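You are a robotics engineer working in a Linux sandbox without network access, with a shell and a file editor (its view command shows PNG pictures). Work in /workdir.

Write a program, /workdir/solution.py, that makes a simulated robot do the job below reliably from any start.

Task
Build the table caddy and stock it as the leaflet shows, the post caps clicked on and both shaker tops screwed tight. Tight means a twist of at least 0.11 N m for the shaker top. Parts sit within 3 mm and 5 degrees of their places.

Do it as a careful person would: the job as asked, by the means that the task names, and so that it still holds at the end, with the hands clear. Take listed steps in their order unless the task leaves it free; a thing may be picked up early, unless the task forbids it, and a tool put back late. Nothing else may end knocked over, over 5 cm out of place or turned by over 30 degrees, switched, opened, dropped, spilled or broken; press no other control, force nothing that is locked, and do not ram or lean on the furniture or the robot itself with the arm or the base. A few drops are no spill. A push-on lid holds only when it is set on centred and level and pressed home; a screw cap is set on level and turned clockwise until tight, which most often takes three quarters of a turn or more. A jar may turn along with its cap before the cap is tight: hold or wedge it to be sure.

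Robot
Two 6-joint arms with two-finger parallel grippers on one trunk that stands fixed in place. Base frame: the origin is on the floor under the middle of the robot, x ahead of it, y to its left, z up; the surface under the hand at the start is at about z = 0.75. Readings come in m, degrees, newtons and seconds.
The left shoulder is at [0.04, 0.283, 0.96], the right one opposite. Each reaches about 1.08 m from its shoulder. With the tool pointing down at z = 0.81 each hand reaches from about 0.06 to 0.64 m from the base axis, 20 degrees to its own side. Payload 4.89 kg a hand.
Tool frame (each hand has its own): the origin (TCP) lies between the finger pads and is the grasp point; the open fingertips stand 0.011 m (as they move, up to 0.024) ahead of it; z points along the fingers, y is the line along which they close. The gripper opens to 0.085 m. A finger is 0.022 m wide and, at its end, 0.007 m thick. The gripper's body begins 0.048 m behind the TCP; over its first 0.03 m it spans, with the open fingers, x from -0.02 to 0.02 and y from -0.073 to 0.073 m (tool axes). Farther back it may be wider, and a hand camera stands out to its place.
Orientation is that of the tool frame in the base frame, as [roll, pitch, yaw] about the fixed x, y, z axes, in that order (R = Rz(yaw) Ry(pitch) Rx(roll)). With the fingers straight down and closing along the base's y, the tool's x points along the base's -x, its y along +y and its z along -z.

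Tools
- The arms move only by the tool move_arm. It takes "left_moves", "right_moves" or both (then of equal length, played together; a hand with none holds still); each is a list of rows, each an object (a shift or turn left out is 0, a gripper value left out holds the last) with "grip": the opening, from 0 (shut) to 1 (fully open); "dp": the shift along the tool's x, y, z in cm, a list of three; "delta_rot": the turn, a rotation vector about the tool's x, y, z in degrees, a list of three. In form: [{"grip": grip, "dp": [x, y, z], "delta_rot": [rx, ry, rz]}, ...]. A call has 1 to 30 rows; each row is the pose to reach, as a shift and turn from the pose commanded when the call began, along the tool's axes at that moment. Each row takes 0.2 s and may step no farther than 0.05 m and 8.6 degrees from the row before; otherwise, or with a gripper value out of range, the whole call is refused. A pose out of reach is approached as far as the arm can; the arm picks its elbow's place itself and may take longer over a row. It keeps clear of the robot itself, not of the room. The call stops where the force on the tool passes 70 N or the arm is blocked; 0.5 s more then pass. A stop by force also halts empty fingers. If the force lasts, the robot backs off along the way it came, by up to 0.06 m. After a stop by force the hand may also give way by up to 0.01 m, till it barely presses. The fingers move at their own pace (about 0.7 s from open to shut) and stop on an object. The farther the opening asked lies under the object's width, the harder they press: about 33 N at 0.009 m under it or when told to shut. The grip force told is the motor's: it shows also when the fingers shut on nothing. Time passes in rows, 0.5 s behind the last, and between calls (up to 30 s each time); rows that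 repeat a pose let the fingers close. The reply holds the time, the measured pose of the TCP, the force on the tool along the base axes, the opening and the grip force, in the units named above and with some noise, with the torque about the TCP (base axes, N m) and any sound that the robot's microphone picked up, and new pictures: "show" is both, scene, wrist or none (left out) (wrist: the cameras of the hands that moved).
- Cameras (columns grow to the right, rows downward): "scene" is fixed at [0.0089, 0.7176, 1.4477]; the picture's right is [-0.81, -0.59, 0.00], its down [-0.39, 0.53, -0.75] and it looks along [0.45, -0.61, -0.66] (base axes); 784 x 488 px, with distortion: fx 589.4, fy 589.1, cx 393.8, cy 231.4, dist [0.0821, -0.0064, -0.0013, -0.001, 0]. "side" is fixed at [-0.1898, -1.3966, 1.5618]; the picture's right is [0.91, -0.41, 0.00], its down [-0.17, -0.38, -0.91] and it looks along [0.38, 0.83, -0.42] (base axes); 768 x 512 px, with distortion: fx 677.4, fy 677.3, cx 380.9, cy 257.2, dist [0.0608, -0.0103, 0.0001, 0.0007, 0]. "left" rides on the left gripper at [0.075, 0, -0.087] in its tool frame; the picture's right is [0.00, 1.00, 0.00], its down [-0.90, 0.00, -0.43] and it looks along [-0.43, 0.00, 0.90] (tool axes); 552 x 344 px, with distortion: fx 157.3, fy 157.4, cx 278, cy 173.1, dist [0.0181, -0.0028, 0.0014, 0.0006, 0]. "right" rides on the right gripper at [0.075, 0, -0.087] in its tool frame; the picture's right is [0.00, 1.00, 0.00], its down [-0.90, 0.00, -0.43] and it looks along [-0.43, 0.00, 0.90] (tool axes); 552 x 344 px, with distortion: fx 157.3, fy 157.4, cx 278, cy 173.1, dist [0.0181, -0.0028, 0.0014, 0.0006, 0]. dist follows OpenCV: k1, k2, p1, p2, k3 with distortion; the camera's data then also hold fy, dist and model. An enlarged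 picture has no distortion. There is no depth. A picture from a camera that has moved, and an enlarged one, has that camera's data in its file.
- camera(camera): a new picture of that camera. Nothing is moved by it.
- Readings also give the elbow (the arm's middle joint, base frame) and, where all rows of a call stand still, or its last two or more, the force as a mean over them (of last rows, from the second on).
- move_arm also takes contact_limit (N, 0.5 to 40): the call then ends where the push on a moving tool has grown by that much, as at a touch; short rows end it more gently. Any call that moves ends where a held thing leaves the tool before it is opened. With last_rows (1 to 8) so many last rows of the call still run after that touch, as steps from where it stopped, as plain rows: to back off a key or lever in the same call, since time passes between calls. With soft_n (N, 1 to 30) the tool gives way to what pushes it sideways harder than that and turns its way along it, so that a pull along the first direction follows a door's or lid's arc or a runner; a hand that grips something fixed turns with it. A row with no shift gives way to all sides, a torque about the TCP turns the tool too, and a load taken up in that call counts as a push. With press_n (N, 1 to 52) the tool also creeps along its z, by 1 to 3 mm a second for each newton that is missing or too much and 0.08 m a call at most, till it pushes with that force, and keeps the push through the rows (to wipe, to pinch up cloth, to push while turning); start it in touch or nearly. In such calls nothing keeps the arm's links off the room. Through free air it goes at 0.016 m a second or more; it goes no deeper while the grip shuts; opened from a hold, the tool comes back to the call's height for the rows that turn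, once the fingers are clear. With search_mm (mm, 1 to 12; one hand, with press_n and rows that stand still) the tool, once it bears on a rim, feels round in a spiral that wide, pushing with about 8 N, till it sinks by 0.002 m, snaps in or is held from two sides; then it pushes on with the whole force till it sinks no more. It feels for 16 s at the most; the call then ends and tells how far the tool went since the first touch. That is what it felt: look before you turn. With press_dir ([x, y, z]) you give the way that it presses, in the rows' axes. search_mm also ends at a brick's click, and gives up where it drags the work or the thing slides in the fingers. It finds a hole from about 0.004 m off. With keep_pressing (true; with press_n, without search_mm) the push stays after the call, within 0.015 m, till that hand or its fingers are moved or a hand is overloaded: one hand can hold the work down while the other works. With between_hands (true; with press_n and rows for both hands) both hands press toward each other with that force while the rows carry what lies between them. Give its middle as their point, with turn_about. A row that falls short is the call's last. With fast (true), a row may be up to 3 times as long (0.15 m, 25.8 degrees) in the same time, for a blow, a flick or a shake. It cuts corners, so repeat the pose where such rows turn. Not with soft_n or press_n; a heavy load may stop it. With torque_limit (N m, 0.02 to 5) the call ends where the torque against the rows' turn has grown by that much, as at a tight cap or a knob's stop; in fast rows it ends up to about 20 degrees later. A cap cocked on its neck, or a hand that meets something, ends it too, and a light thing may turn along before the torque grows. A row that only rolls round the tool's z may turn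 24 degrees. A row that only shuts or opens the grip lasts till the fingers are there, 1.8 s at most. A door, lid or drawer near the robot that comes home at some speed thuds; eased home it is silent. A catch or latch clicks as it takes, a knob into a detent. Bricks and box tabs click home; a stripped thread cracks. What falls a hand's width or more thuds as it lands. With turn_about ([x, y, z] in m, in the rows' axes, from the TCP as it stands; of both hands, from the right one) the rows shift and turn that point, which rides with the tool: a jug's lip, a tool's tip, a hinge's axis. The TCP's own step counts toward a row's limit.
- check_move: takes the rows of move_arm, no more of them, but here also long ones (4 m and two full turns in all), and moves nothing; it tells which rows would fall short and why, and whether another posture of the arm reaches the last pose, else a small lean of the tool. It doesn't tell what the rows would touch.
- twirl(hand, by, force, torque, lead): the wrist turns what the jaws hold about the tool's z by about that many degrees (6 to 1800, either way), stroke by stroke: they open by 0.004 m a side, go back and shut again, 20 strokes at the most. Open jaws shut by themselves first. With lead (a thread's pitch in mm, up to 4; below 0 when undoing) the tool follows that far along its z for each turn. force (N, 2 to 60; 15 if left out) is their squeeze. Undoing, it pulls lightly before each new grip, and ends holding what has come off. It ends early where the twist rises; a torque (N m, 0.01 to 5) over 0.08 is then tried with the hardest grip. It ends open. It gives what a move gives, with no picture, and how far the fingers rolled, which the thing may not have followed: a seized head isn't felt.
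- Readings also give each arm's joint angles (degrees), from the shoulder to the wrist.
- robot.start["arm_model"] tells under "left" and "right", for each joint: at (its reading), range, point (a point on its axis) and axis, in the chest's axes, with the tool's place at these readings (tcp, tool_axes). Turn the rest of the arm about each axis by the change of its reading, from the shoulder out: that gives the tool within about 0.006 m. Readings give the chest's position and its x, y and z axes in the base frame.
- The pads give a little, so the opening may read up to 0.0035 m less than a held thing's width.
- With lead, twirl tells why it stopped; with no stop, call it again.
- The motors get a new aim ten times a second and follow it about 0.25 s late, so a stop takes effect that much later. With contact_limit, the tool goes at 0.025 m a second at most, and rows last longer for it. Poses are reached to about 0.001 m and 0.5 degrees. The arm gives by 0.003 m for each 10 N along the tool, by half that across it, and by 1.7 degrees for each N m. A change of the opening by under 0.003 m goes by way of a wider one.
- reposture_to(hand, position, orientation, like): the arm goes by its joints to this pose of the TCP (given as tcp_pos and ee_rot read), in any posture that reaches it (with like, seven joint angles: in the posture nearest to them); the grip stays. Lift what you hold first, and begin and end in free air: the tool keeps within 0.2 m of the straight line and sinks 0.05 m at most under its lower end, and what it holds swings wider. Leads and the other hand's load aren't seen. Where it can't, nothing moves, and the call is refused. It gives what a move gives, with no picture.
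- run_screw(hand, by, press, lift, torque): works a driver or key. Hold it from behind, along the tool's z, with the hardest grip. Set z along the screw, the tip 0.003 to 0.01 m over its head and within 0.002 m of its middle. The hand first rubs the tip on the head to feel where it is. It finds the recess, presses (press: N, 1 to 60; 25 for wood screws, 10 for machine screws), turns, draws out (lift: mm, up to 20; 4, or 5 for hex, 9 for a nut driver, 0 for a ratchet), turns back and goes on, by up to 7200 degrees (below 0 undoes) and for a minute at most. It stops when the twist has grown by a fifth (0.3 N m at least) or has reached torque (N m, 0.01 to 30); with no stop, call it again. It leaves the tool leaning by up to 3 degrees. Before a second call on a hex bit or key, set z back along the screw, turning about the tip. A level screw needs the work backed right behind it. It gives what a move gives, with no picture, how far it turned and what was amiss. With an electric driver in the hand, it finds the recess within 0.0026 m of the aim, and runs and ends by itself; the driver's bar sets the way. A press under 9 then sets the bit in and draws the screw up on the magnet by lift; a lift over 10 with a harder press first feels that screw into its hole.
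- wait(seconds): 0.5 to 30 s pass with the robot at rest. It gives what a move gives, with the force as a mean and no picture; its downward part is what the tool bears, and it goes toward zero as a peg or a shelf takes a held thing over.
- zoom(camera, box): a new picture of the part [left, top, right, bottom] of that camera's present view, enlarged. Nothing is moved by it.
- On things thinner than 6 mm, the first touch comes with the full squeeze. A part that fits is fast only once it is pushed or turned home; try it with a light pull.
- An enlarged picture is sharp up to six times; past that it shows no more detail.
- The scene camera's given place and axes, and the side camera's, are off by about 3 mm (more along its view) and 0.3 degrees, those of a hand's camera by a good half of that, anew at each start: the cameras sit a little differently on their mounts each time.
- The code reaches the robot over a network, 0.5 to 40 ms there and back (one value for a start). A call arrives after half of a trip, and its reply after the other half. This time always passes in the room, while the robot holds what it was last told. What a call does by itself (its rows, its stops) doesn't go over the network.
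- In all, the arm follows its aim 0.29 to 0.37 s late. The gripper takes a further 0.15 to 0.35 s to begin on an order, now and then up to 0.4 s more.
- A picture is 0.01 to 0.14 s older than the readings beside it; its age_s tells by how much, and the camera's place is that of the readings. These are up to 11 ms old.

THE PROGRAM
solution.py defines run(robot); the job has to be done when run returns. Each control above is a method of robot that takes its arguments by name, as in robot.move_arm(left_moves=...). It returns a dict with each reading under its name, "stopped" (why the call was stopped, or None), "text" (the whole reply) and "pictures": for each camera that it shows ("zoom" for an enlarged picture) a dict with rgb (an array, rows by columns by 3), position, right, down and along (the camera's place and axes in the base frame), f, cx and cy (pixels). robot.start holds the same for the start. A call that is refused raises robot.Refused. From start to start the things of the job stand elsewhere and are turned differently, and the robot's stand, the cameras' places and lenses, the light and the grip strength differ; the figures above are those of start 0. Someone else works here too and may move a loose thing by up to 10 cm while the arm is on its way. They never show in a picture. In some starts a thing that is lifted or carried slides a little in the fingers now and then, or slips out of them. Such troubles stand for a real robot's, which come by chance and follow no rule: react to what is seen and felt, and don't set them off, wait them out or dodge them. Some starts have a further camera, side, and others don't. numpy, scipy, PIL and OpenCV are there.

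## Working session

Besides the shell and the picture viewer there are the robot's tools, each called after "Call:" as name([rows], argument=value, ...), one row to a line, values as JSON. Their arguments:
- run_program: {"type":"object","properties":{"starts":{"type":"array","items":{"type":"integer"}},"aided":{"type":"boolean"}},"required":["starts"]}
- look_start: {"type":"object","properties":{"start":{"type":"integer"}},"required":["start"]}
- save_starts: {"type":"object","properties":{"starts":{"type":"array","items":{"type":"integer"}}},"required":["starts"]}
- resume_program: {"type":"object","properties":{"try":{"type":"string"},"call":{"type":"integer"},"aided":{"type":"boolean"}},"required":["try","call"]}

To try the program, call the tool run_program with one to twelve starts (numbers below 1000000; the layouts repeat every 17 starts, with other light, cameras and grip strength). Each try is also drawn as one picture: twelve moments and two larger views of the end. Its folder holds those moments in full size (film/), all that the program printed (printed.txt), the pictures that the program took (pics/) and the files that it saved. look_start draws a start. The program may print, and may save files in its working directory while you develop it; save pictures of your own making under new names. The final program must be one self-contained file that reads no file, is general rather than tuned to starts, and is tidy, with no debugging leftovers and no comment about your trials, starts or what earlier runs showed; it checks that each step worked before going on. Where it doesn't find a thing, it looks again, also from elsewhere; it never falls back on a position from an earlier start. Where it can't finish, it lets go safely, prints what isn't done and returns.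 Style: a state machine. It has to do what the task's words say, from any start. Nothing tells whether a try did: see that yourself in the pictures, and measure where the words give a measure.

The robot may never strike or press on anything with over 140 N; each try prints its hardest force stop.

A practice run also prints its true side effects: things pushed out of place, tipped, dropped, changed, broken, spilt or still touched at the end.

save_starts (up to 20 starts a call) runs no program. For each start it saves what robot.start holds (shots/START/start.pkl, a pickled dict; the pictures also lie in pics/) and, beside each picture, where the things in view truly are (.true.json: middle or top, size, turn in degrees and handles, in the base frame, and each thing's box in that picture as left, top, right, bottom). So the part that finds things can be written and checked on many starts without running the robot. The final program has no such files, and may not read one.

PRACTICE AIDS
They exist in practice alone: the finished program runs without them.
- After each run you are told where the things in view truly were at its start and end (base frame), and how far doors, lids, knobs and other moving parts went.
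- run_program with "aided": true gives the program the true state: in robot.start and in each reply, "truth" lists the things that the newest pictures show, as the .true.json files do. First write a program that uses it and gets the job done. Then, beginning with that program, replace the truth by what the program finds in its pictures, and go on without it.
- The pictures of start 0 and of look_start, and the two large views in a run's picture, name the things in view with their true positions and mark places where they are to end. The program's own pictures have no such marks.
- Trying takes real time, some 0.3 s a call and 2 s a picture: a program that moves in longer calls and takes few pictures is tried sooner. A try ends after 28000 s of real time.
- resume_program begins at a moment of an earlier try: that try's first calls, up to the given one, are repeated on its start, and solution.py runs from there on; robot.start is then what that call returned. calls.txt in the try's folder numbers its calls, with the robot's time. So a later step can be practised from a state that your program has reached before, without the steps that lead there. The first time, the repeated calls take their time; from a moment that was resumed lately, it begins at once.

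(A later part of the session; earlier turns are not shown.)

```bash
cd /workdir && ls && ls dev dev/src && wc -l dev/src/* && cat dev/src/10_geom.py dev/src/20_shape.py dev/src/30_parts.py
```

```text
dev
pics
runs
shots
solution.py
start0
tmp
dev:
__pycache__
build.py
core0.py
dv.py
ed.py
fake.py
lg.sh
lib0.py
m_base.py
m_items.py
m_plan.py
mont.py
off.py
old
ov.py
pics.py
rect.py
resume.txt
sol.py
src
x16.py
x17.py
x18.py
xd.py

dev/src:
10_geom.py
20_shape.py
30_parts.py
40_sight.py
45_find.py
50_arm.py
60_world.py
65_moves.py
67_finder.py
70_grasp.py
75_hands.py
80_fitter.py
90_job.py
   124 dev/src/10_geom.py
   142 dev/src/20_shape.py
   158 dev/src/30_parts.py
   186 dev/src/40_sight.py
   182 dev/src/45_find.py
   236 dev/src/50_arm.py
   149 dev/src/60_world.py
   139 dev/src/65_moves.py
   192 dev/src/67_finder.py
    61 dev/src/70_grasp.py
   228 dev/src/75_hands.py
   161 dev/src/80_fitter.py
   230 dev/src/90_job.py
  2188 total
"""Build the table caddy and stock it as its leaflet shows.

The program is a state machine (class Job).  It finds every part by fitting a
model of it to pictures from the hand cameras, plans grasps and paths against a
model of the table, and checks each step by sight and touch before it goes on.
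Lengths are in metres, except in the drawings of the shapes, which are in mm.
"""
import collections
import functools
import itertools
import math

import cv2
import numpy as np
from scipy import ndimage
from scipy.spatial import ConvexHull
from scipy.spatial.transform import Rotation

MM = 1e-3
X, Y, Z = np.eye(3)
TABLE = 0.75


class Trouble(Exception):
    """A step did not go as planned; the state machine decides what follows."""


# ------------------------------------------------------------------ geometry

def unit(v):
    v = np.asarray(v, float)
    return v / (np.linalg.norm(v, axis=-1, keepdims=True) + 1e-12)


def norm(v):
    return np.linalg.norm(v, axis=-1)


def pose(R=np.eye(3), p=(0, 0, 0)):
    """The 4 x 4 pose (or stack of poses) with axes R and origin p."""
    R, p = np.asarray(R, float), np.asarray(p, float)
    T = np.zeros(np.broadcast_shapes(R.shape[:-2], p.shape[:-1]) + (4, 4))
    T[..., :3, :3], T[..., :3, 3], T[..., 3, 3] = R, p, 1
    return T


def shift(x=0.0, y=0.0, z=0.0):
    return pose(p=(x, y, z))


def rotation(rotvec):
    return Rotation.from_rotvec(rotvec).as_matrix()


def spin(axis, degrees):
    """A turn (or stack of turns) about an axis through the origin."""
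    return pose(rotation(np.radians(degrees)[..., None] * np.asarray(axis, float)))


def inv(T):
    R = np.swapaxes(T[..., :3, :3], -1, -2)
    return pose(R, -(R @ T[..., :3, 3:])[..., 0])


def apply(T, points):
    """Points (N x 3) carried by a pose, or by each of a stack of poses."""
    return np.asarray(points) @ np.swapaxes(T[..., :3, :3], -1, -2) + T[..., None, :3, 3]


def at(T, point):
    return T[..., :3, :3] @ np.asarray(point, float) + T[..., :3, 3]


def moved(T, by):
    """The pose shifted along the axes that it is given in."""
    return pose(T[..., :3, :3], T[..., :3, 3] + by)


def turned(T, rotvec, about):
    """The pose turned (radians) about a point."""
    R = rotation(rotvec)
    return pose(R @ T[..., :3, :3], (R @ (T[..., :3, 3] - about)[..., None])[..., 0] + about)


def trued(T):
    """The pose without the rounding errors that its axes have gathered."""
    return frame(T[:3, 1], T[:3, 2], T[:3, 3])


def turn_between(A, B):
    """The rotation vector (radians) that takes the axes of A to those of B."""
    return Rotation.from_matrix(B[..., :3, :3] @ np.swapaxes(A[..., :3, :3], -1, -2)).as_rotvec()


def angle_between(A, B):
    return np.degrees(norm(turn_between(A, B)))


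def blend(A, B, share):
    share = np.asarray(share, float)[..., None]
    return pose(rotation(share * turn_between(A, B)) @ A[:3, :3], A[:3, 3] + share * (B[:3, 3] - A[:3, 3]))


def swing(a, b):
    """The shortest rotation vector that takes direction a to direction b."""
    axis = np.cross(a, b)
    return unit(axis) * np.arctan2(norm(axis), np.sum(a * b, -1))[..., None]


def tilt(T):
    return np.degrees(np.arccos(np.clip(T[..., 2, 2], -1, 1)))


def heading(T):
    return math.degrees(math.atan2(T[1, 0], T[0, 0]))


def frame(y, z, origin):
    x, z = unit(np.cross(y, z)), unit(z)
    return pose(np.stack([x, np.cross(z, x), z], -1), origin)


DOWN = pose(np.diag([-1.0, 1.0, -1.0]))


# -------------------------------------------------------------------- shapes

class Shape:
    """A rigid body: solids for hiding and collision, edge samples for fitting.

    An edge sample is a point on the core line of a rounded edge, with the
    edge's direction, the normals of its two faces and its radius."""

    def __init__(self, spacing=4.0):
        self.spacing, self.solids, self._samples = spacing, [], []

    def edge(self, start, end, a, b, radius=0.3):
        start, end, a, b = (np.array(v, float) for v in (start, end, a, b))
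        count = max(2, int(norm(end - start) / self.spacing))
        for share in np.arange(1, count + 1) / (count + 1):
            core = start + share * (end - start) - radius * (a + b) / (1 + a @ b)
            self._samples.append([*core * MM, *unit(end - start), *a, *b, radius * MM])

    def rim(self, centre, r, a, b, radius=0.3, arc=(0, 360)):
        """A circular edge; a and b are the normals of its faces as (outward, upward)."""
        count = max(2, int(math.radians(arc[1] - arc[0]) * r / self.spacing))
        for R in spin(Z, arc[0] + (np.arange(count) + 0.5) / count * (arc[1] - arc[0]))[:, :3, :3]:
            na, nb = R @ unit([a[0], 0, a[1]]), R @ unit([b[0], 0, b[1]])
            core = np.array(centre) + r * R[:, 0] - radius * (na + nb) / (1 + na @ nb)
            self._samples.append([*core * MM, *R[:, 1], *na, *nb, radius * MM])

    def solid(self, low, high, corner=0.0):
        """A box whose upright edges are rounded by corner."""
        low, high = np.minimum(low, high) * MM, np.maximum(low, high) * MM
        self.solids.append(((low + high) / 2, (high - low) / 2, corner * MM))

    def block(self, low, high, corner=0.3, radius=0.3, ends=(-1, 1)):
        """A solid with its edges: the upright ones, and the rims at the given ends."""
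        self.solid(low, high, corner if corner > 1 else 0)
        low, high = np.minimum(low, high).astype(float), np.maximum(low, high).astype(float)
        middle, half = (low + high) / 2, (high - low) / 2
        for k, (a, b) in enumerate([(X, Y), (Y, -X), (-X, -Y), (-Y, X)]):
            upright = middle + (a + b) * half
            self.edge(upright - half * Z, upright + half * Z, a, b, corner)
            for end in ends:
                side, reach = middle + (a + end * Z) * half, b * (half - corner)
                if norm(reach) > 0.5:
                    self.edge(side - reach, side + reach, a, end * Z, radius)
                if corner > 1:
                    self.rim(upright - corner * (a + b) + end * half * Z, corner, (1, 0), (0, end),
                             radius, (90 * k, 90 * k + 90))

    def cylinder(self, r, bottom, top, radius=0.3, ends=(-1, 1), x=0.0, y=0.0):
        self.block((x - r, y - r, bottom), (x + r, y + r, top), r, radius, ends)

    def plate(self, outline, thickness, radius=0.4):
        """The edges of a board with this anticlockwise outline in x and z."""
        points = np.array([(x, 0, z) for x, z in outline], float)
        normals = np.cross(Y, unit(np.roll(points, -1, 0) - points))
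        for k, start in enumerate(points):
            for side in (-Y, Y):
                self.edge(start + side * thickness / 2, points[(k + 1) % len(points)] + side * thickness / 2,
                          normals[k], side, radius)
            if np.cross(normals[k - 1], normals[k])[1] < -0.9:
                self.edge(start - Y * thickness / 2, start + Y * thickness / 2, normals[k - 1], normals[k], radius)

    def add(self, other, offset):
        offset = np.array(offset) * MM
        self._samples += [[*(sample[:3] + offset), *sample[3:]] for sample in other._samples]
        self.solids += [(centre + offset, half, corner) for centre, half, corner in other.solids]

    def finish(self):
        samples = np.array(self._samples)
        self.core, self.along, self.a, self.b = (samples[:, k:k + 3] for k in (0, 3, 6, 9))
        self.radius, self.outward = samples[:, 12], unit(self.a + self.b)
        self.skin = self.core + self.radius[:, None] * self.outward
        self.low = np.min([centre - half for centre, half, _ in self.solids], 0)
        self.high = np.max([centre + half for centre, half, _ in self.solids], 0)
        self.middle, self.reach = (self.low + self.high) / 2, norm(self.high - self.low) / 2
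        self.hull = self.skin[ConvexHull(self.skin).vertices]
        self.probes = np.vstack([self._frame_of(*solid) for solid in self.solids]).astype(np.float32)
        return self

    def _frame_of(self, centre, half, corner):
        """Points along the twelve edges of a solid."""
        lines = [np.linspace(-h, h, 2 + int(2 * h / MM / max(4, self.spacing))) for h in half]
        points = np.vstack([np.stack(np.meshgrid(*(line if j == k else line[[0, -1]] for j, line in enumerate(lines))), -1).reshape(-1, 3)
                            for k in range(3)])
        inner = np.clip(points[:, :2], corner - half[:2], half[:2] - corner)
        points[:, :2] = inner + corner * unit(points[:, :2] - inner)
        return centre + points

    def distance(self, points):
        """The signed distance of points (in the shape's frame) from its solids."""
        best = np.full(points.shape[:-1], np.inf, np.float32)
        for centre, half, corner in self.solids:
            x, y, z = (np.abs(points[..., k] - np.float32(centre[k])) - np.float32(half[k] - corner * (k < 2))
                       for k in range(3))
            side = np.hypot(np.maximum(x, 0), np.maximum(y, 0)) + np.minimum(np.maximum(x, y), 0) - np.float32(corner)
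            best = np.minimum(best, np.hypot(np.maximum(side, 0), np.maximum(z, 0)) + np.minimum(np.maximum(side, z), 0))
        return best

    def nearest(self, points, limit):
        """For each set of points, its least distance from the solids, up to a limit."""
        near = np.all((points > self.low - limit) & (points < self.high + limit), -1)
        distances = np.full(near.shape, limit, np.float32)
        distances[near] = self.distance(points[near])
        return np.minimum(distances.min(-1), limit)

    def gap(self, other, poses, limit):
        """The gap to another shape at each of its poses in this one's frame, up to a limit."""
        gaps, back = np.full(len(poses), limit), inv(poses)
        near = (self.distance(at(poses, other.middle)) < other.reach + limit) & (other.distance(at(back, self.middle)) < self.reach + limit)
        if near.any():
            gaps[near] = np.minimum(self.nearest(apply(poses[near].astype(np.float32), other.probes), limit),
                                    other.nearest(apply(back[near].astype(np.float32), self.probes), limit))
        return gaps

    def hides(self, eye, points):
        """Which of the points the solids hide from the eye."""
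        hidden = np.zeros(len(points), bool)
        ray = eye - points
        ray = np.where(np.abs(ray) < 1e-9, 1e-9, ray)
        for centre, half, corner in self.solids:
            start, half = points - centre, half - 0.2 * MM
            first, second = (-half - start) / ray, (half - start) / ray
            enter, leave = np.minimum(first, second).max(1), np.maximum(first, second).min(1)
            if corner:
                r = math.hypot(half[0] - corner, half[1] - corner) + corner - 0.3 * MM
                a, b = np.sum(ray[:, :2] ** 2, 1), np.sum(start[:, :2] * ray[:, :2], 1)
                root = np.sqrt(np.maximum(b * b - a * (np.sum(start[:, :2] ** 2, 1) - r * r), 0))
                enter, leave = np.maximum(enter, (-b - root) / a), np.minimum(leave, (-b + root) / a)
            hidden |= np.maximum(enter, 0) < np.minimum(leave, 1)
        return hidden

    def contour(self, eye):
        """Edge points as the eye sees them, their normals, which show, and which are outline."""
        sight = eye - self.core
        front_a, front_b = (np.sum(n * sight, 1) > self.radius for n in (self.a, self.b))
        grazing = unit(np.cross(self.along, sight))
        grazing *= np.sign(np.sum(grazing * self.outward, 1))[:, None]
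        outline = front_a != front_b
        normals = np.where(outline[:, None], grazing, self.outward)
        points = self.core + self.radius[:, None] * normals
        return points, normals, outline | (front_a & front_b & (self.radius < 2.5 * MM)), outline



# ------------------------------------------------------------ the kit's parts

POST = (114, 54.5)
FLOOR, WALL, STUD = 18, 73, 81
SHOULDER, TIGHT, NECK = 64.3, 66.2, 78
MAT_TOP = 8 * MM
CORNERS = list(itertools.product((-1, 1), repeat=2))


def base_shape():
    shape = Shape()
    shape.block((-125, -65.8, 0), (125, 65.8, FLOOR), corner=1, radius=1, ends=(1,))
    for a, b in CORNERS:
        for u0, v0, u1, v1 in [(-4.25, -4.25, 9, 9), (-9, 3, -4.25, 9), (3, -9, 9, -4.25), (-9, -9, -3, -3)]:
            shape.block((a * (POST[0] + u0), b * (POST[1] + v0), FLOOR), (a * (POST[0] + u1), b * (POST[1] + v1), WALL), ends=(1,))
        shape.cylinder(3.45, WALL, STUD, radius=1.9, ends=(1,), x=a * POST[0], y=b * POST[1])
    return shape.finish()


def board_shape(right_half):
    """A board from the right half of its outline, which runs from the foot to the top."""
    shape = Shape()
    shape.plate(right_half + [(-x, z) for x, z in reversed(right_half)], 5)
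    shape.solid((-max(right_half)[0], -2.5, 0), (max(right_half)[0], 2.5, 55))
    return shape


def handle_shape():
    shape = board_shape([(111, 0), (111, 27.5), (117, 27.5), (117, 0), (127, 0), (127, 55), (61.5, 55), (61.5, 27.5),
                         (55.5, 27.5), (55.5, 55), (47.5, 55), (47.5, 135), (32.5, 150)])
    shape.plate([(-35, 112), (-35, 136), (35, 136), (35, 112)], 5)
    shape.solid((-47.5, -2.5, 55), (47.5, 2.5, 139))
    shape.solid((-39, -2.5, 139), (39, 2.5, 150))
    return shape.finish()


def pot_shape(neck, top, bore=None):
    shape = Shape(3)
    shape.block((-20.4, -20.4, 0), (20.4, 20.4, SHOULDER), corner=5.8, radius=0.7)
    if top > NECK:
        shape.rim((0, 0, SHOULDER), bore, (-1, 0), (0, 1))
        shape.solid((-neck, -neck, SHOULDER), (neck, neck, top), neck)
    else:
        shape.cylinder(neck, SHOULDER, top, radius=0.4 if bore else 1.4, ends=(1,))
        if bore:
            shape.rim((0, 0, top), bore, (-1, 0), (0, 1))
    return shape.finish()


def lid_shape(r, side, crown, top, bore, crease):
    """A cylinder, bored from below, that tapers to a flat crown."""
    shape, slope = Shape(2), (top - side, r - crown)
    shape.cylinder(r, 0, side, ends=(-1,))
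    shape.rim((0, 0, 0), bore, (-1, 0), (0, -1))
    shape.rim((0, 0, side), r, (1, 0), slope)
    shape.rim((0, 0, top), crown, slope, (0, 1), radius=crease)
    shape.solid((-crown, -crown, side), (crown, crown, top), crown)
    return shape.finish()


def shaker_shape():
    """A pot with its top screwed on."""
    shape = Shape(3)
    shape.block((-20.4, -20.4, 0), (20.4, 20.4, SHOULDER), corner=5.8, radius=0.7)
    shape.add(TOP.shape, (0, 0, TIGHT))
    return shape.finish()


def box_shape(length, width, height, radius=0.5, spacing=5):
    shape = Shape(spacing)
    shape.block((-length / 2, -width / 2, 0), (length / 2, width / 2, height), corner=radius, radius=radius)
    return shape.finish()


def mat_shape():
    """The mat.  Fingertips may brush it, so its solid is lower than its edges."""
    shape = box_shape(258, 258, MAT_TOP / MM, spacing=8)
    shape.solids.clear()
    shape.solid((-129, -129, 0), (129, 129, 5))
    return shape.finish()


def rack_shape(boards):
    """The rack with its cheeks; with boards, as it looks when full."""
    shape = Shape(6)
    shape.block((-129.5, -108.5, 0), (129.5, 108.5, 8), ends=(1,))
    for kind, x, y in RACK:
        if boards:
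            shape.add(kind.shape, (x, y, 8))
        else:
            for side in (-1, 1):
                shape.solid((x - 34, y + side * 3.5, 8), (x + 34, y + side * 10, 21))
    return shape.finish()


class Kind:
    """A kind of thing: its shape, its colour, and the size of the blob that it makes from above.

    A colour is given by the middle and width of log(red / green) and log(blue / green), and by bounds
    on the log brightness, all taken relative to the room."""

    def __init__(self, name, shape, colour, blob, tint=0.5, flips=()):
        self.name, self.shape, self.colour, self.blob, self.tint = name, shape, colour, blob * MM, tint
        self.flips = np.array([turned(np.eye(4), np.radians(flip), shape.middle) for flip in [0 * Z, *flips]])
        inside = np.random.default_rng(0).uniform(shape.low, shape.high, (20000, 3))
        self.inside = inside[shape.distance(inside) < -1.5 * MM][:40]
        self.sparse, gaps = [], np.ones(len(shape.skin))
        while len(self.sparse) < 110:
            self.sparse.append(gaps.argmax())
            gaps = np.minimum(gaps, norm(shape.skin - shape.skin[gaps.argmax()]))

    def righted(self, T):
        """Of the poses that look the same as T, the most upright."""
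        return T @ self.flips[np.argmin(tilt(T @ self.flips).round())]


WALNUT, OAK = (0.25, 0.08, -0.14, 0.1, -9, 9), (0.21, 0.08, -0.34, 0.1, -9, 9)
SLATE = (-0.1, 0.05, 0.12, 0.06, -9, 9)
BASE = Kind("base", base_shape(), WALNUT, 60)
MAT = Kind("mat", mat_shape(), SLATE, 90)
LONG = Kind("long board", board_shape([(109.5, 0), (109.5, 55)]).finish(), OAK, 30, flips=[180 * Y])
END = Kind("end board", board_shape([(50, 0), (50, 55), (3, 55), (3, 27.5)]).finish(), OAK, 25)
HANDLE = Kind("handle", handle_shape(), OAK, 40)
DIVIDER = Kind("divider", board_shape([(3, 27.5), (3, 0), (51.5, 0), (51.5, 55)]).finish(), WALNUT, 25)
CAP = Kind("post cap", lid_shape(12, 10.8, 8.3, 14.5, 3.7, 2.6), (0.2, 0.12, -0.9, 0.3, -9, 9), 8)
TOP = Kind("shaker top", lid_shape(17.5, 13.2, 14.55, 16.3, 14, 0.3), (-0.02, 0.06, 0.06, 0.08, 0.15, 9), 10)
SALT = Kind("salt pot", pot_shape(13.1, NECK, 10.8), (0, 0.05, 0.03, 0.06, 0.2, 9), 15)
PEPPER = Kind("pepper pot", pot_shape(13.1, NECK, 10.8), (0, 0.12, 0.05, 0.12, -9, -0.1), 15, tint=0.2)
SHAKER = Kind("shaker", shaker_shape(), SALT.colour, 15)
CHILLI = Kind("chilli pot", pot_shape(16.7, 76.7), (0.72, 0.3, -0.02, 0.14, -9, 9), 15)
PICKS = Kind("toothpick pot", pot_shape(13, 80, 15), (-0.4, 0.15, 0.33, 0.13, -9, 9), 15)
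WAD = Kind("napkin wad", box_shape(104, 38, 104), (0.04, 0.04, -0.05, 0.05, 0.1, 9), 22, flips=[90 * Y, 180 * Y, 270 * Y])
CARTON = Kind("sugar carton", box_shape(101.8, 38.9, 67.5), (-0.49, 0.13, -0.35, 0.13, -9, 9), 22, flips=[180 * Y])
RACK = [(DIVIDER, -68, -86), (DIVIDER, 68, -86), (END, -68, -43), (END, 68, -43), (LONG, 0, 0), (LONG, 0, 43), (HANDLE, 0, 86)]
EMPTY_RACK = Kind("rack", rack_shape(False), SLATE, 70)
FULL_RACK = Kind("rack", rack_shape(True), (0.22, 0.08, -0.3, 0.14, -9, 9), 70)
FULL_RACK.inside = np.vstack([kind.inside[:8] + np.array([x, y, 8]) * MM for kind, x, y in RACK])
FLAT, POTS, LIDS = (BASE, MAT, EMPTY_RACK, FULL_RACK), (SALT, PEPPER, CHILLI, PICKS, SHAKER), (CAP, TOP)
BOARDS, PACKS = (LONG, END, HANDLE, DIVIDER), (WAD, CARTON)


def seat(x, y, z=FLOOR, yaw=0):
    return shift(x * MM, y * MM, z * MM) @ spin(Z, yaw)


# The leaflet's steps; each lists its parts with their seats in the frame of the base.
STEPS = [
    [(LONG, seat(0, b * POST[1])) for b in (1, -1)],
    [(END, seat(a * POST[0], 0, yaw=90)) for a in (1, -1)],
    [(HANDLE, seat(0, 0))],
    [(DIVIDER, seat(a * 58.5, 0, yaw=90)) for a in (1, -1)],
    [(CAP, seat(a * POST[0], b * POST[1], WALL)) for a, b in CORNERS],
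    [(kind, seat(a * 84.4, b * 25.6)) for kind, (a, b) in zip((SALT, CHILLI, PEPPER, PICKS), CORNERS)],
    [(TOP, seat(a * 84.4, -25.6, FLOOR + TIGHT)) for a in (-1, 1)],
    [(CARTON, seat(0, -27.25))],
    [(WAD, seat(0, 27.25))]]
```

```bash
cd /workdir && cat dev/src/40_sight.py dev/src/45_find.py
```

```text
# ---------------------------------------------------------------------- sight

CAMERA = frame(unit([-0.9026, 0, -0.4305]), unit([-0.4305, 0, 0.9026]), (0.075, 0, -0.087))
FRAME, FOCAL = np.array([552, 344]), 157.3


class Camera:
    """What is known of a hand camera's errors: how it sits, the bias of its given place, its colour cast."""

    def __init__(self):
        self.mount, self.bias, self.count, self.cast = np.zeros(6), np.zeros(6), 0, np.zeros(2)

    def compare(self, given, tcp):
        nominal = tcp @ CAMERA
        self.count += 1
        self.bias += (np.r_[(nominal - given)[:3, 3], turn_between(given, nominal)] - self.bias) / self.count

    def correct(self, given):
        steady = pose(cv2.Rodrigues(self.bias[3:])[0] @ given[:3, :3], given[:3, 3] + self.bias[:3])
        return steady @ pose(cv2.Rodrigues(self.mount[3:])[0], self.mount[:3])


class View:
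    """An enlarged picture from a hand camera, and the things that stood in its way."""

    def __init__(self, picture, camera, tcp, screens=()):
        self.rgb, self.camera, self.screens = picture["rgb"], camera, list(screens)
        self.given = frame(picture["down"], picture["along"], picture["position"])
        camera.compare(self.given, tcp)
        self.focal, self.centre = picture["f"], np.array([picture["cx"], picture["cy"]])
        self.size = np.array(self.rgb.shape[1::-1])
        self.tone = cv2.GaussianBlur(np.sqrt(self.rgb.astype(np.float32) + 8), (0, 0), 0.8)
        self.shrink = min(1.0, (self.given[2, 3] - TABLE) / self.focal / (1.3 * MM))
        self._maps = {}

    @property
    def pose(self):
        return self.camera.correct(self.given)

    @property
    def eye(self):
        return self.pose[:3, 3]

    def project(self, points):
        T = self.pose
        local = (points - T[:3, 3]) @ T[:3, :3]
        return self.focal * local[..., :2] / np.maximum(local[..., 2:], 0.005) + self.centre

    def within(self, pixels, border=2):
        return np.all((pixels > border) & (pixels < self.size - 1 - border), -1)

    def hues(self):
        """The picture, shrunk, as log(red / green), log(blue / green) and log brightness."""
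        small = cv2.resize(self.rgb, None, fx=self.shrink, fy=self.shrink, interpolation=cv2.INTER_AREA)
        red, green, blue = np.log(small.astype(np.float32) + 4).transpose(2, 0, 1)
        return np.dstack([red - green, blue - green, green - np.median(green)])

    def grain(self):
        """The shrunk picture's edges, as strength times the cosine and sine of twice their direction."""
        small = cv2.resize(np.sqrt(self.rgb.astype(np.float32) + 8), None, fx=self.shrink, fy=self.shrink, interpolation=cv2.INTER_AREA)
        dx, dy = (cv2.Sobel(small, -1, *order) / 8 for order in ((1, 0), (0, 1)))
        doubled = np.dstack([np.sum(dx * dx - dy * dy, 2), np.sum(2 * dx * dy, 2)])
        return cv2.GaussianBlur(doubled / (norm(doubled)[..., None] + 0.45 ** 2), (0, 0), 0.7)

    def likeness(self, colour):
        if colour not in self._maps:
            red, red_width, blue, blue_width, darkest, lightest = colour
            off = (self.hues[..., :2] - self.camera.cast - (red, blue)) / (red_width, blue_width)
            bounds = np.clip(0.5 + 2.5 * np.minimum(self.hues[..., 2] - darkest, lightest - self.hues[..., 2]), 0, 1)
            self._maps[colour] = cv2.GaussianBlur((bounds / (1 + (np.sum(off ** 2, 2) / 2) ** 2)).astype(np.float32), (0, 0), 0.7)
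        return self._maps[colour]

    def sample(self, image, pixels):
        """Values of a shrunk picture at pixels of the full one; 0 outside it."""
        return cv2.remap(image, ((pixels + 0.5) * self.shrink - 0.5).astype(np.float32), None, cv2.INTER_LINEAR)

    def resemblance(self, kind, poses):
        """For each pose, sums and their counts: of matching edges, of the colour within, of the colour around."""
        shape, index, count = kind.shape, kind.sparse, len(kind.sparse)
        local = (inv(self.pose) @ poses).astype(np.float32)
        points = apply(local, np.vstack([shape.skin[index], kind.inside, shape.middle]).astype(np.float32))
        rays = points[..., :2] / np.maximum(points[..., 2:], 0.005)
        pixels = np.float32(self.focal) * rays + self.centre.astype(np.float32)
        seen, eye = self.within(pixels), inv(local)[:, :3, 3]
        front_a, front_b = (eye @ n[index].T > np.sum(n * shape.core, 1)[index] for n in (shape.a, shape.b))
        outline = seen[:, :count] & (front_a != front_b)
        shown = outline | (seen[:, :count] & front_a & (shape.radius[index] < 2.5 * MM))
        along = shape.along[index].astype(np.float32) @ np.swapaxes(local[:, :3, :3], 1, 2)
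        u, v = (along[..., k] - rays[:, :count, k] * along[..., 2] for k in (0, 1))
        grain = self.sample(self.grain, pixels[:, :count])
        agree = (grain[..., 0] * (v * v - u * u) - grain[..., 1] * 2 * u * v) / (u * u + v * v + 1e-9)
        outward = np.stack([v, -u], -1) / (np.hypot(u, v)[..., None] + 1e-9)
        outward *= np.sign(np.sum(outward * (pixels[:, :count] - pixels[:, -1:]), -1))[..., None]
        lopsided = norm(np.sum((agree * outline)[..., None] * outward, 1))
        likeness = self.likeness(kind.colour)
        around = self.sample(likeness, pixels[:, :count] + outward * np.float32(3 / self.shrink))
        return np.array([np.sum(agree * shown, 1) - 0.6 * lopsided, shown.sum(1),
                         self.sample(likeness, pixels[:, count:]).sum(1), seen[:, count:].sum(1),
                         np.sum(around * outline, 1), outline.sum(1)])

    def screened(self, points, others=()):
        """Which of the points lie behind the hands or behind one of the others (shape, pose)."""
        hidden, eye, middle = np.zeros(len(points), bool), self.eye, points.mean(0)
        way, spread = unit(middle - eye), norm(points - middle).max()
        for shape, T in [*self.screens, *others]:
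            offset = at(T, shape.middle) - eye
            if norm(offset - way * np.clip(offset @ way, 0, norm(middle - eye))) < shape.reach + spread:
                back = inv(T)
                hidden |= shape.hides(at(back, eye), apply(back, points))
        return hidden

    def edges(self, shape, T, reach, others=()):
        """For each contour point in sight: the picture's edges within reach pixels across it."""
        eye = at(inv(T), self.eye)
        points, normals, shown, outline = shape.contour(eye)
        index = np.flatnonzero(shown & self.within(self.project(apply(T, points))))
        probes = points[index] + 0.4 * MM * normals[index]
        if len(index):
            index = index[~(shape.hides(eye, probes) | self.screened(apply(T, probes), others))]
        if len(index) < 4:
            return None
        points = apply(T, points[index])
        pixels = self.project(points)
        along = unit(self.project(points + MM * shape.along[index] @ T[:3, :3].T) - pixels)
        across = np.stack([-along[:, 1], along[:, 0]], 1)
        line = pixels[:, None] + np.arange(-reach - 2, reach + 3)[:, None] * across[:, None]
        tone = sum(cv2.remap(self.tone, (line + k * along[:, None]).astype(np.float32), None, cv2.INTER_LINEAR,
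                             borderMode=cv2.BORDER_REPLICATE) for k in (-1.5, 0, 1.5))
        slope = norm(tone[:, 2:] - tone[:, :-2]) / 6
        before, here, after = slope[:, :-2], slope[:, 1:-1], slope[:, 2:]
        offsets = np.arange(-reach, reach + 1) + np.clip(
            0.5 * (before - after) / np.minimum(before - 2 * here + after, -1e-6), -0.5, 0.5)
        strengths = ((here > before) & (here >= after)) * here ** 2 / (here ** 2 + 0.25 ** 2)
        return Edges(index, points, across, offsets, strengths, outline[index])

    def gradients(self, edges, middle):
        """How the edges move across themselves with a shift and turn of the thing, and of the mount."""
        T = self.pose
        local = (edges.points - T[:3, 3]) @ T[:3, :3]
        pull = np.column_stack([edges.across, -np.sum(edges.across * local[:, :2], 1) / local[:, 2]]) * self.focal / local[:, 2:]
        world = pull @ T[:3, :3].T
        return np.hstack([world, np.cross(edges.points - middle, world)]), -np.hstack([pull, np.cross(local, pull)])


Edges = collections.namedtuple("Edges", "index points across offsets strengths outline")
Fit = collections.namedtuple("Fit", "pose support count doubt")
MOUNT_PLAY = np.array([0.002] * 3 + [0.003] * 3)


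def freedom(shifts, degrees, T=np.eye(4)):
    """The motions that a fit may make: likely shifts (mm) and turns along the axes of T."""
    return np.kron(np.eye(2), T[:3, :3]) * np.concatenate([np.ones(3) * shifts * MM, np.radians(np.ones(3) * degrees)])


def fit(shape, T, views, free, others=(), reaches=(10, 6, 3), cameras=()):
    """Refine a pose till the shape's contour lies on the pictures' edges; the given cameras are refined with it."""
    state = np.concatenate([np.zeros(6), *(camera.mount / MOUNT_PLAY for camera in cameras)])
    for reach in reaches:
        middle, rows, found = at(T, shape.middle), [], []
        for view in views:
            edges = view.edges(shape, T, reach, others)
            if edges:
                of_thing, of_mount = view.gradients(edges, middle)
                rows.append(np.hstack([of_thing @ free, *(of_mount * MOUNT_PLAY * (c is view.camera) for c in cameras)]))
                found.append(edges)
        if not found:
            return Fit(T, 0.0, 0, np.full(6, np.inf))
        J, offsets, strengths = np.vstack(rows), np.vstack([e.offsets for e in found]), np.vstack([e.strengths for e in found])
        step = np.zeros(len(state))
        for blur in np.geomspace(reach / 2, max(0.7, reach / 5), 8):
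            votes = strengths * np.exp(-0.5 * ((offsets - (J @ step)[:, None]) / blur) ** 2)
            total = votes.sum(1)
            weights = total / (total + 0.2) / blur ** 2
            normal = J.T @ (J * weights[:, None]) + np.eye(len(state))
            step = np.linalg.solve(normal, J.T @ (weights * (votes * offsets).sum(1) / (total + 1e-9)) - state)
        state += step
        motion = free @ step[:6]
        T = trued(moved(turned(T, motion[3:], middle), motion[:3]))
        for k, camera in enumerate(cameras, 1):
            camera.mount = state[6 * k:6 * k + 6] * MOUNT_PLAY
    doubt = np.sqrt(np.diag(free @ np.linalg.inv(normal)[:6, :6] @ free.T))
    return Fit(T, float(np.minimum(total, 1).mean()), len(total), doubt)


# ------------------------------------------------------------ finding a thing

RANDOM = np.random.default_rng(0)
QUARTER_TURNS = pose(Rotation.create_group("O").as_matrix())
CELL = 0.004
GRID = np.stack(np.meshgrid(np.arange(0.16, 1.0, CELL), np.arange(-0.72, 0.76, CELL), [TABLE], indexing="ij"), -1)[:, :, 0]


def cells(points):
    """The cells of GRID under the points."""
    index = np.round((points[..., :2] - GRID[0, 0, :2]) / CELL).astype(int)
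    return np.clip(index[..., 0], 0, GRID.shape[0] - 1), np.clip(index[..., 1], 0, GRID.shape[1] - 1)


def relief(sweeps):
    """Heights above the table (NaN where unseen), from stereo between successive views of sweeps along y."""
    layer, pixel, votes = 0.008, 1.7 * MM, np.zeros((*GRID.shape[:2], 36), np.float32)
    matcher = cv2.StereoSGBM_create(-4, 64, 5, P1=400, P2=3000, disp12MaxDiff=1, uniquenessRatio=12,
                                    speckleWindowSize=60, speckleRange=1, mode=cv2.STEREO_SGBM_MODE_HH)
    for sweep in sweeps:
        for pair in itertools.pairwise(sorted(sweep, key=lambda view: view.eye[1])):
            first, second = pair
            plane = np.stack(np.meshgrid(np.arange(0.1, 1.05, pixel), first.eye[1] + np.arange(-0.32, 0.32, pixel),
                                         [TABLE], indexing="ij"), -1)[:, :, 0]
            pixels = [view.project(plane).astype(np.float32) for view in pair]
            flats = [cv2.remap(view.tone, uv, None, cv2.INTER_LINEAR) for view, uv in zip(pair, pixels)]
            both = first.within(pixels[0]) & second.within(pixels[1])
            parallax = matcher.compute(*(cv2.convertScaleAbs(f, alpha=110 / np.median(f[both])) for f in flats)) / 16 * pixel
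            keep = first.within(pixels[0], 6) & (parallax > -3 * pixel)
            keep &= second.within(second.project(plane - parallax[..., None] * Y), 6)
            rise = parallax[keep] / (parallax[keep] + second.eye[1] - first.eye[1])
            points = plane[keep] + rise[:, None] * (first.eye - plane[keep])
            hits = np.zeros(votes.shape, np.uint8)
            hits[(*cells(points), np.clip(np.round((points[:, 2] - TABLE) / layer).astype(int), 0, 35))] = 1
            votes += ndimage.maximum_filter(hits, (1, 1, 3))
    solid = ndimage.uniform_filter(votes, (3, 3, 1)) > 1.7
    heights = solid.any(2) * np.maximum(34 - np.argmax(solid[..., ::-1], 2), 0) * layer
    covered = sum(view.within(view.project(GRID)) for sweep in sweeps for view in sweep) > 3
    return np.where(covered | solid.any(2), heights, np.nan)


def blobs(kind, views, heights):
    """Spots on the table, likeliest first, where the views agree on a blob of the kind's colour (and height)."""
    middle = min(kind.shape.middle[2] + 4 * MM, 0.04)
    share, seen = 0, 0
    for view in views:
        pixels = view.project(GRID + middle * Z)
        share, seen = share + view.sample(view.likeness(kind.colour), pixels), seen + view.within(pixels)
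    share = share / np.maximum(seen, 1)
    if kind in POTS:
        share += 0.6 * ((heights > 0.03) & (heights < 0.1))
    size = kind.blob / CELL
    blob = ndimage.gaussian_filter(share, 0.7 * size) - 0.8 * ndimage.gaussian_filter(share, 2.2 * size)
    peaks = (blob == ndimage.maximum_filter(blob, int(1 + 2 * size))) & (blob > 0.03) & (GRID[..., 1] < 0.62) & (GRID[..., 0] < 0.8)
    return (GRID[peaks] + middle * Z)[np.argsort(-blob[peaks])]


def facing(views, point, count=4):
    """Up to count views, spread over those that show the point."""
    shown = sorted((view for view in views if view.within(view.project(point), 15)), key=lambda view: view.eye[1])
    return [shown[k] for k in np.unique(np.linspace(0, len(shown) - 1, count).round().astype(int))] if shown else []


def resemblance(kind, poses, views):
    """A score for each pose, near 1 for the true one.  A thing is likelier to stand than to lean or lie."""
    edges, shown, within, inside, around, outline = sum(view.resemblance(kind, poses) for view in views)
    contrast = within / np.maximum(inside, 40) - around / np.maximum(outline, 20)
    return edges / np.maximum(shown, 60) + kind.tint * contrast - 0.04 * np.minimum(tilt(poses) / 15, 1)


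def colouring(kind, T, views):
    """From 0 to 1: how much of the thing has the colour of its kind."""
    within, inside = sum(view.resemblance(kind, T[None]) for view in views)[2:4, 0]
    return within / max(inside, 1)


def stands_out(kind, T, heights):
    """From 0 to 1: how well the relief rises with the thing and falls off around it."""
    within, middle = apply(T, kind.inside), at(T, kind.shape.middle)
    around = middle + (kind.shape.reach + 0.008) * apply(spin(Z, np.arange(0, 360, 15)), X[None])[:, 0]
    return np.mean(heights[cells(within)] > within[:, 2] - TABLE - 0.007) * np.mean(~(heights[cells(around)] > middle[2] - TABLE + 0.012))


def grounded(shape, poses, highest=0.02):
    """The poses, raised or lowered till the thing's lowest point is on the table, or at most so high above it."""
    foot = apply(poses, shape.hull)[..., 2].min(-1) - TABLE
    return moved(poses, (np.clip(foot, 0, highest) - foot)[..., None] * Z)


def jostled(shape, poses, free):
    motion = RANDOM.standard_normal((len(poses), 6)) @ free.T
    return moved(turned(poses, motion[:, 3:], at(poses, shape.middle)), motion[:, :3])


def breed(kind, poses, views, free, resting=True):
    """Breed the likeliest of the poses for some rounds, with ever smaller changes.  Gives the best score and pose."""
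    for size in 0.62 ** np.arange(6):
        scores = resemblance(kind, poses, views)
        best = poses[np.argsort(-scores)[:int(5 + 35 * size)]]
        young = jostled(kind.shape, np.repeat(best, 400 // len(best), 0), free * size)
        if resting:
            rolled = best[0] @ shift(*kind.shape.middle) @ QUARTER_TURNS @ shift(*-kind.shape.middle)
            young = grounded(kind.shape, np.concatenate([young, rolled]))
        poses = np.concatenate([best, young])
    return scores.max(), kind.righted(best[0])


def search(kind, spot, views, enough=9.0):
    """The best score and pose of a thing that stands, leans or lies near a spot."""
    count, results = 6000 if kind in FLAT else 1200, []
    rests = [np.eye(4), spin(X, RANDOM.uniform(10, 50, count)) @ spin(Z, 90 * RANDOM.integers(0, 4, count)),
             RANDOM.choice(QUARTER_TURNS[tilt(QUARTER_TURNS) > 45], count)]
    for rest in rests[:1] if kind in FLAT else rests:
        poses = spin(Z, RANDOM.uniform(0, 360, count)) @ rest @ shift(*-kind.shape.middle)
        poses = grounded(kind.shape, moved(poses, spot + RANDOM.normal(0, 0.3 * kind.blob + MM, (count, 3))), 0)
        if kind in FLAT:
            results.append(breed(kind, poses, views, freedom((10, 10, 0), (0, 0, 6))))
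        else:
            results.append(breed(kind, moved(poses, Z * 8 * MM * RANDOM.integers(0, 2, (count, 1))), views, freedom(3, 7)))
        if results[-1][0] > enough:
            break
    return max(results, key=lambda result: result[0])


def best_fit(shape, starts, views, free, others, reaches=(10, 6, 4, 3)):
    """The best of the fits from several starts; the first start has a small lead."""
    rough = [fit(shape, T, views, free, others, reaches[:-1]) for T in starts]
    best = max(range(len(rough)), key=lambda k: rough[k].support + 0.02 * (k == 0))
    return fit(shape, rough[best].pose, views, free, others, reaches[-1:] * 2)


def level(shape, T):
    """The pose with its most nearly level face made level, resting on the nearest of the usual supports."""
    up = T[:3, np.argmax(np.abs(T[2, :3]))]
    T = turned(T, swing(up * np.sign(up[2]), Z), at(T, shape.middle))
    rises = TABLE + np.array([0, MAT_TOP, FLOOR * MM]) - apply(T, shape.hull)[:, 2].min()
    return moved(T, Z * rises[np.argmin(np.abs(rises))])


def identify(kind, guess, views, others):
    """The best fit of a loose thing near a guessed pose, from close views."""
    shape, reaches = kind.shape, (10, 6, 4, 3, 2)
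    if kind in BOARDS and tilt(guess) < 4:
        standing = fit(shape, guess, views, freedom((2, 1, 0.3), (2, 0.02, 0.7), guess), others, reaches)
        if standing.support > 0.6:
            return standing
    found = search(kind, at(guess, shape.middle), views, 0.9)[1]
    starts = [found, level(shape, found), guess]
    if kind in (*LIDS, END, DIVIDER):
        starts += [moved(turned(found, math.pi * found[:3, 1], at(found, shape.middle)), Z * rise * MM) for rise in (-3, 0, 3)]
    fits = [fit(shape, T, views, freedom(3, 3), others, reaches) for T in starts]
    best = max(fits, key=lambda result: result.support - 0.03 * (tilt(kind.righted(result.pose)) > 60))
    resting = level(shape, best.pose)
    if norm(apply(resting, shape.hull) - apply(best.pose, shape.hull)).max() < 4 * MM:
        resting = fit(shape, resting, views, freedom((2, 2, 0.2), (0.1, 0.1, 3)), others, reaches[1:])
        best = resting if resting.support > best.support - 0.05 else best
    return best._replace(pose=kind.righted(best.pose))


def detect(kind, views, heights, taken, tries):
    """Likely poses of things of a kind, with their scores, best first, away from the (shape, pose) pairs that are taken."""
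    def vacant(point):
        return kind in FLAT or all(shape.distance(at(inv(T), point)[None])[0] > 3 * MM for shape, T in taken)

    found = []
    for spot in [spot for spot in blobs(kind, views, heights) if vacant(spot) and facing(views, spot)][:tries]:
        near = facing(views, spot)
        score, T = search(kind, spot, near, 0.9)
        if kind is FULL_RACK:
            slots = [T @ spin(Z, turn) @ shift(y=slot * 43 * MM) for turn in (0, 180) for slot in (-2, -1, 0, 1, 2)]
            score, T = max((breed(kind, S[None], near, freedom((6, 6, 0), (0, 0, 3))) for S in slots), key=lambda result: result[0])
        if kind in (*POTS, *LIDS, CARTON):
            score += 0.3 * (stands_out(kind, T, heights) - 0.7)
        found.append((score, T))
    kept = []
    for score, T in sorted(found, key=lambda entry: -entry[0]):
        middle = at(T, kind.shape.middle)
        if score > 0.3 and vacant(middle) and all(norm((middle - at(S, kind.shape.middle))[:2]) > 0.02 for _, S in kept):
            kept.append((score, T))
    return kept
```

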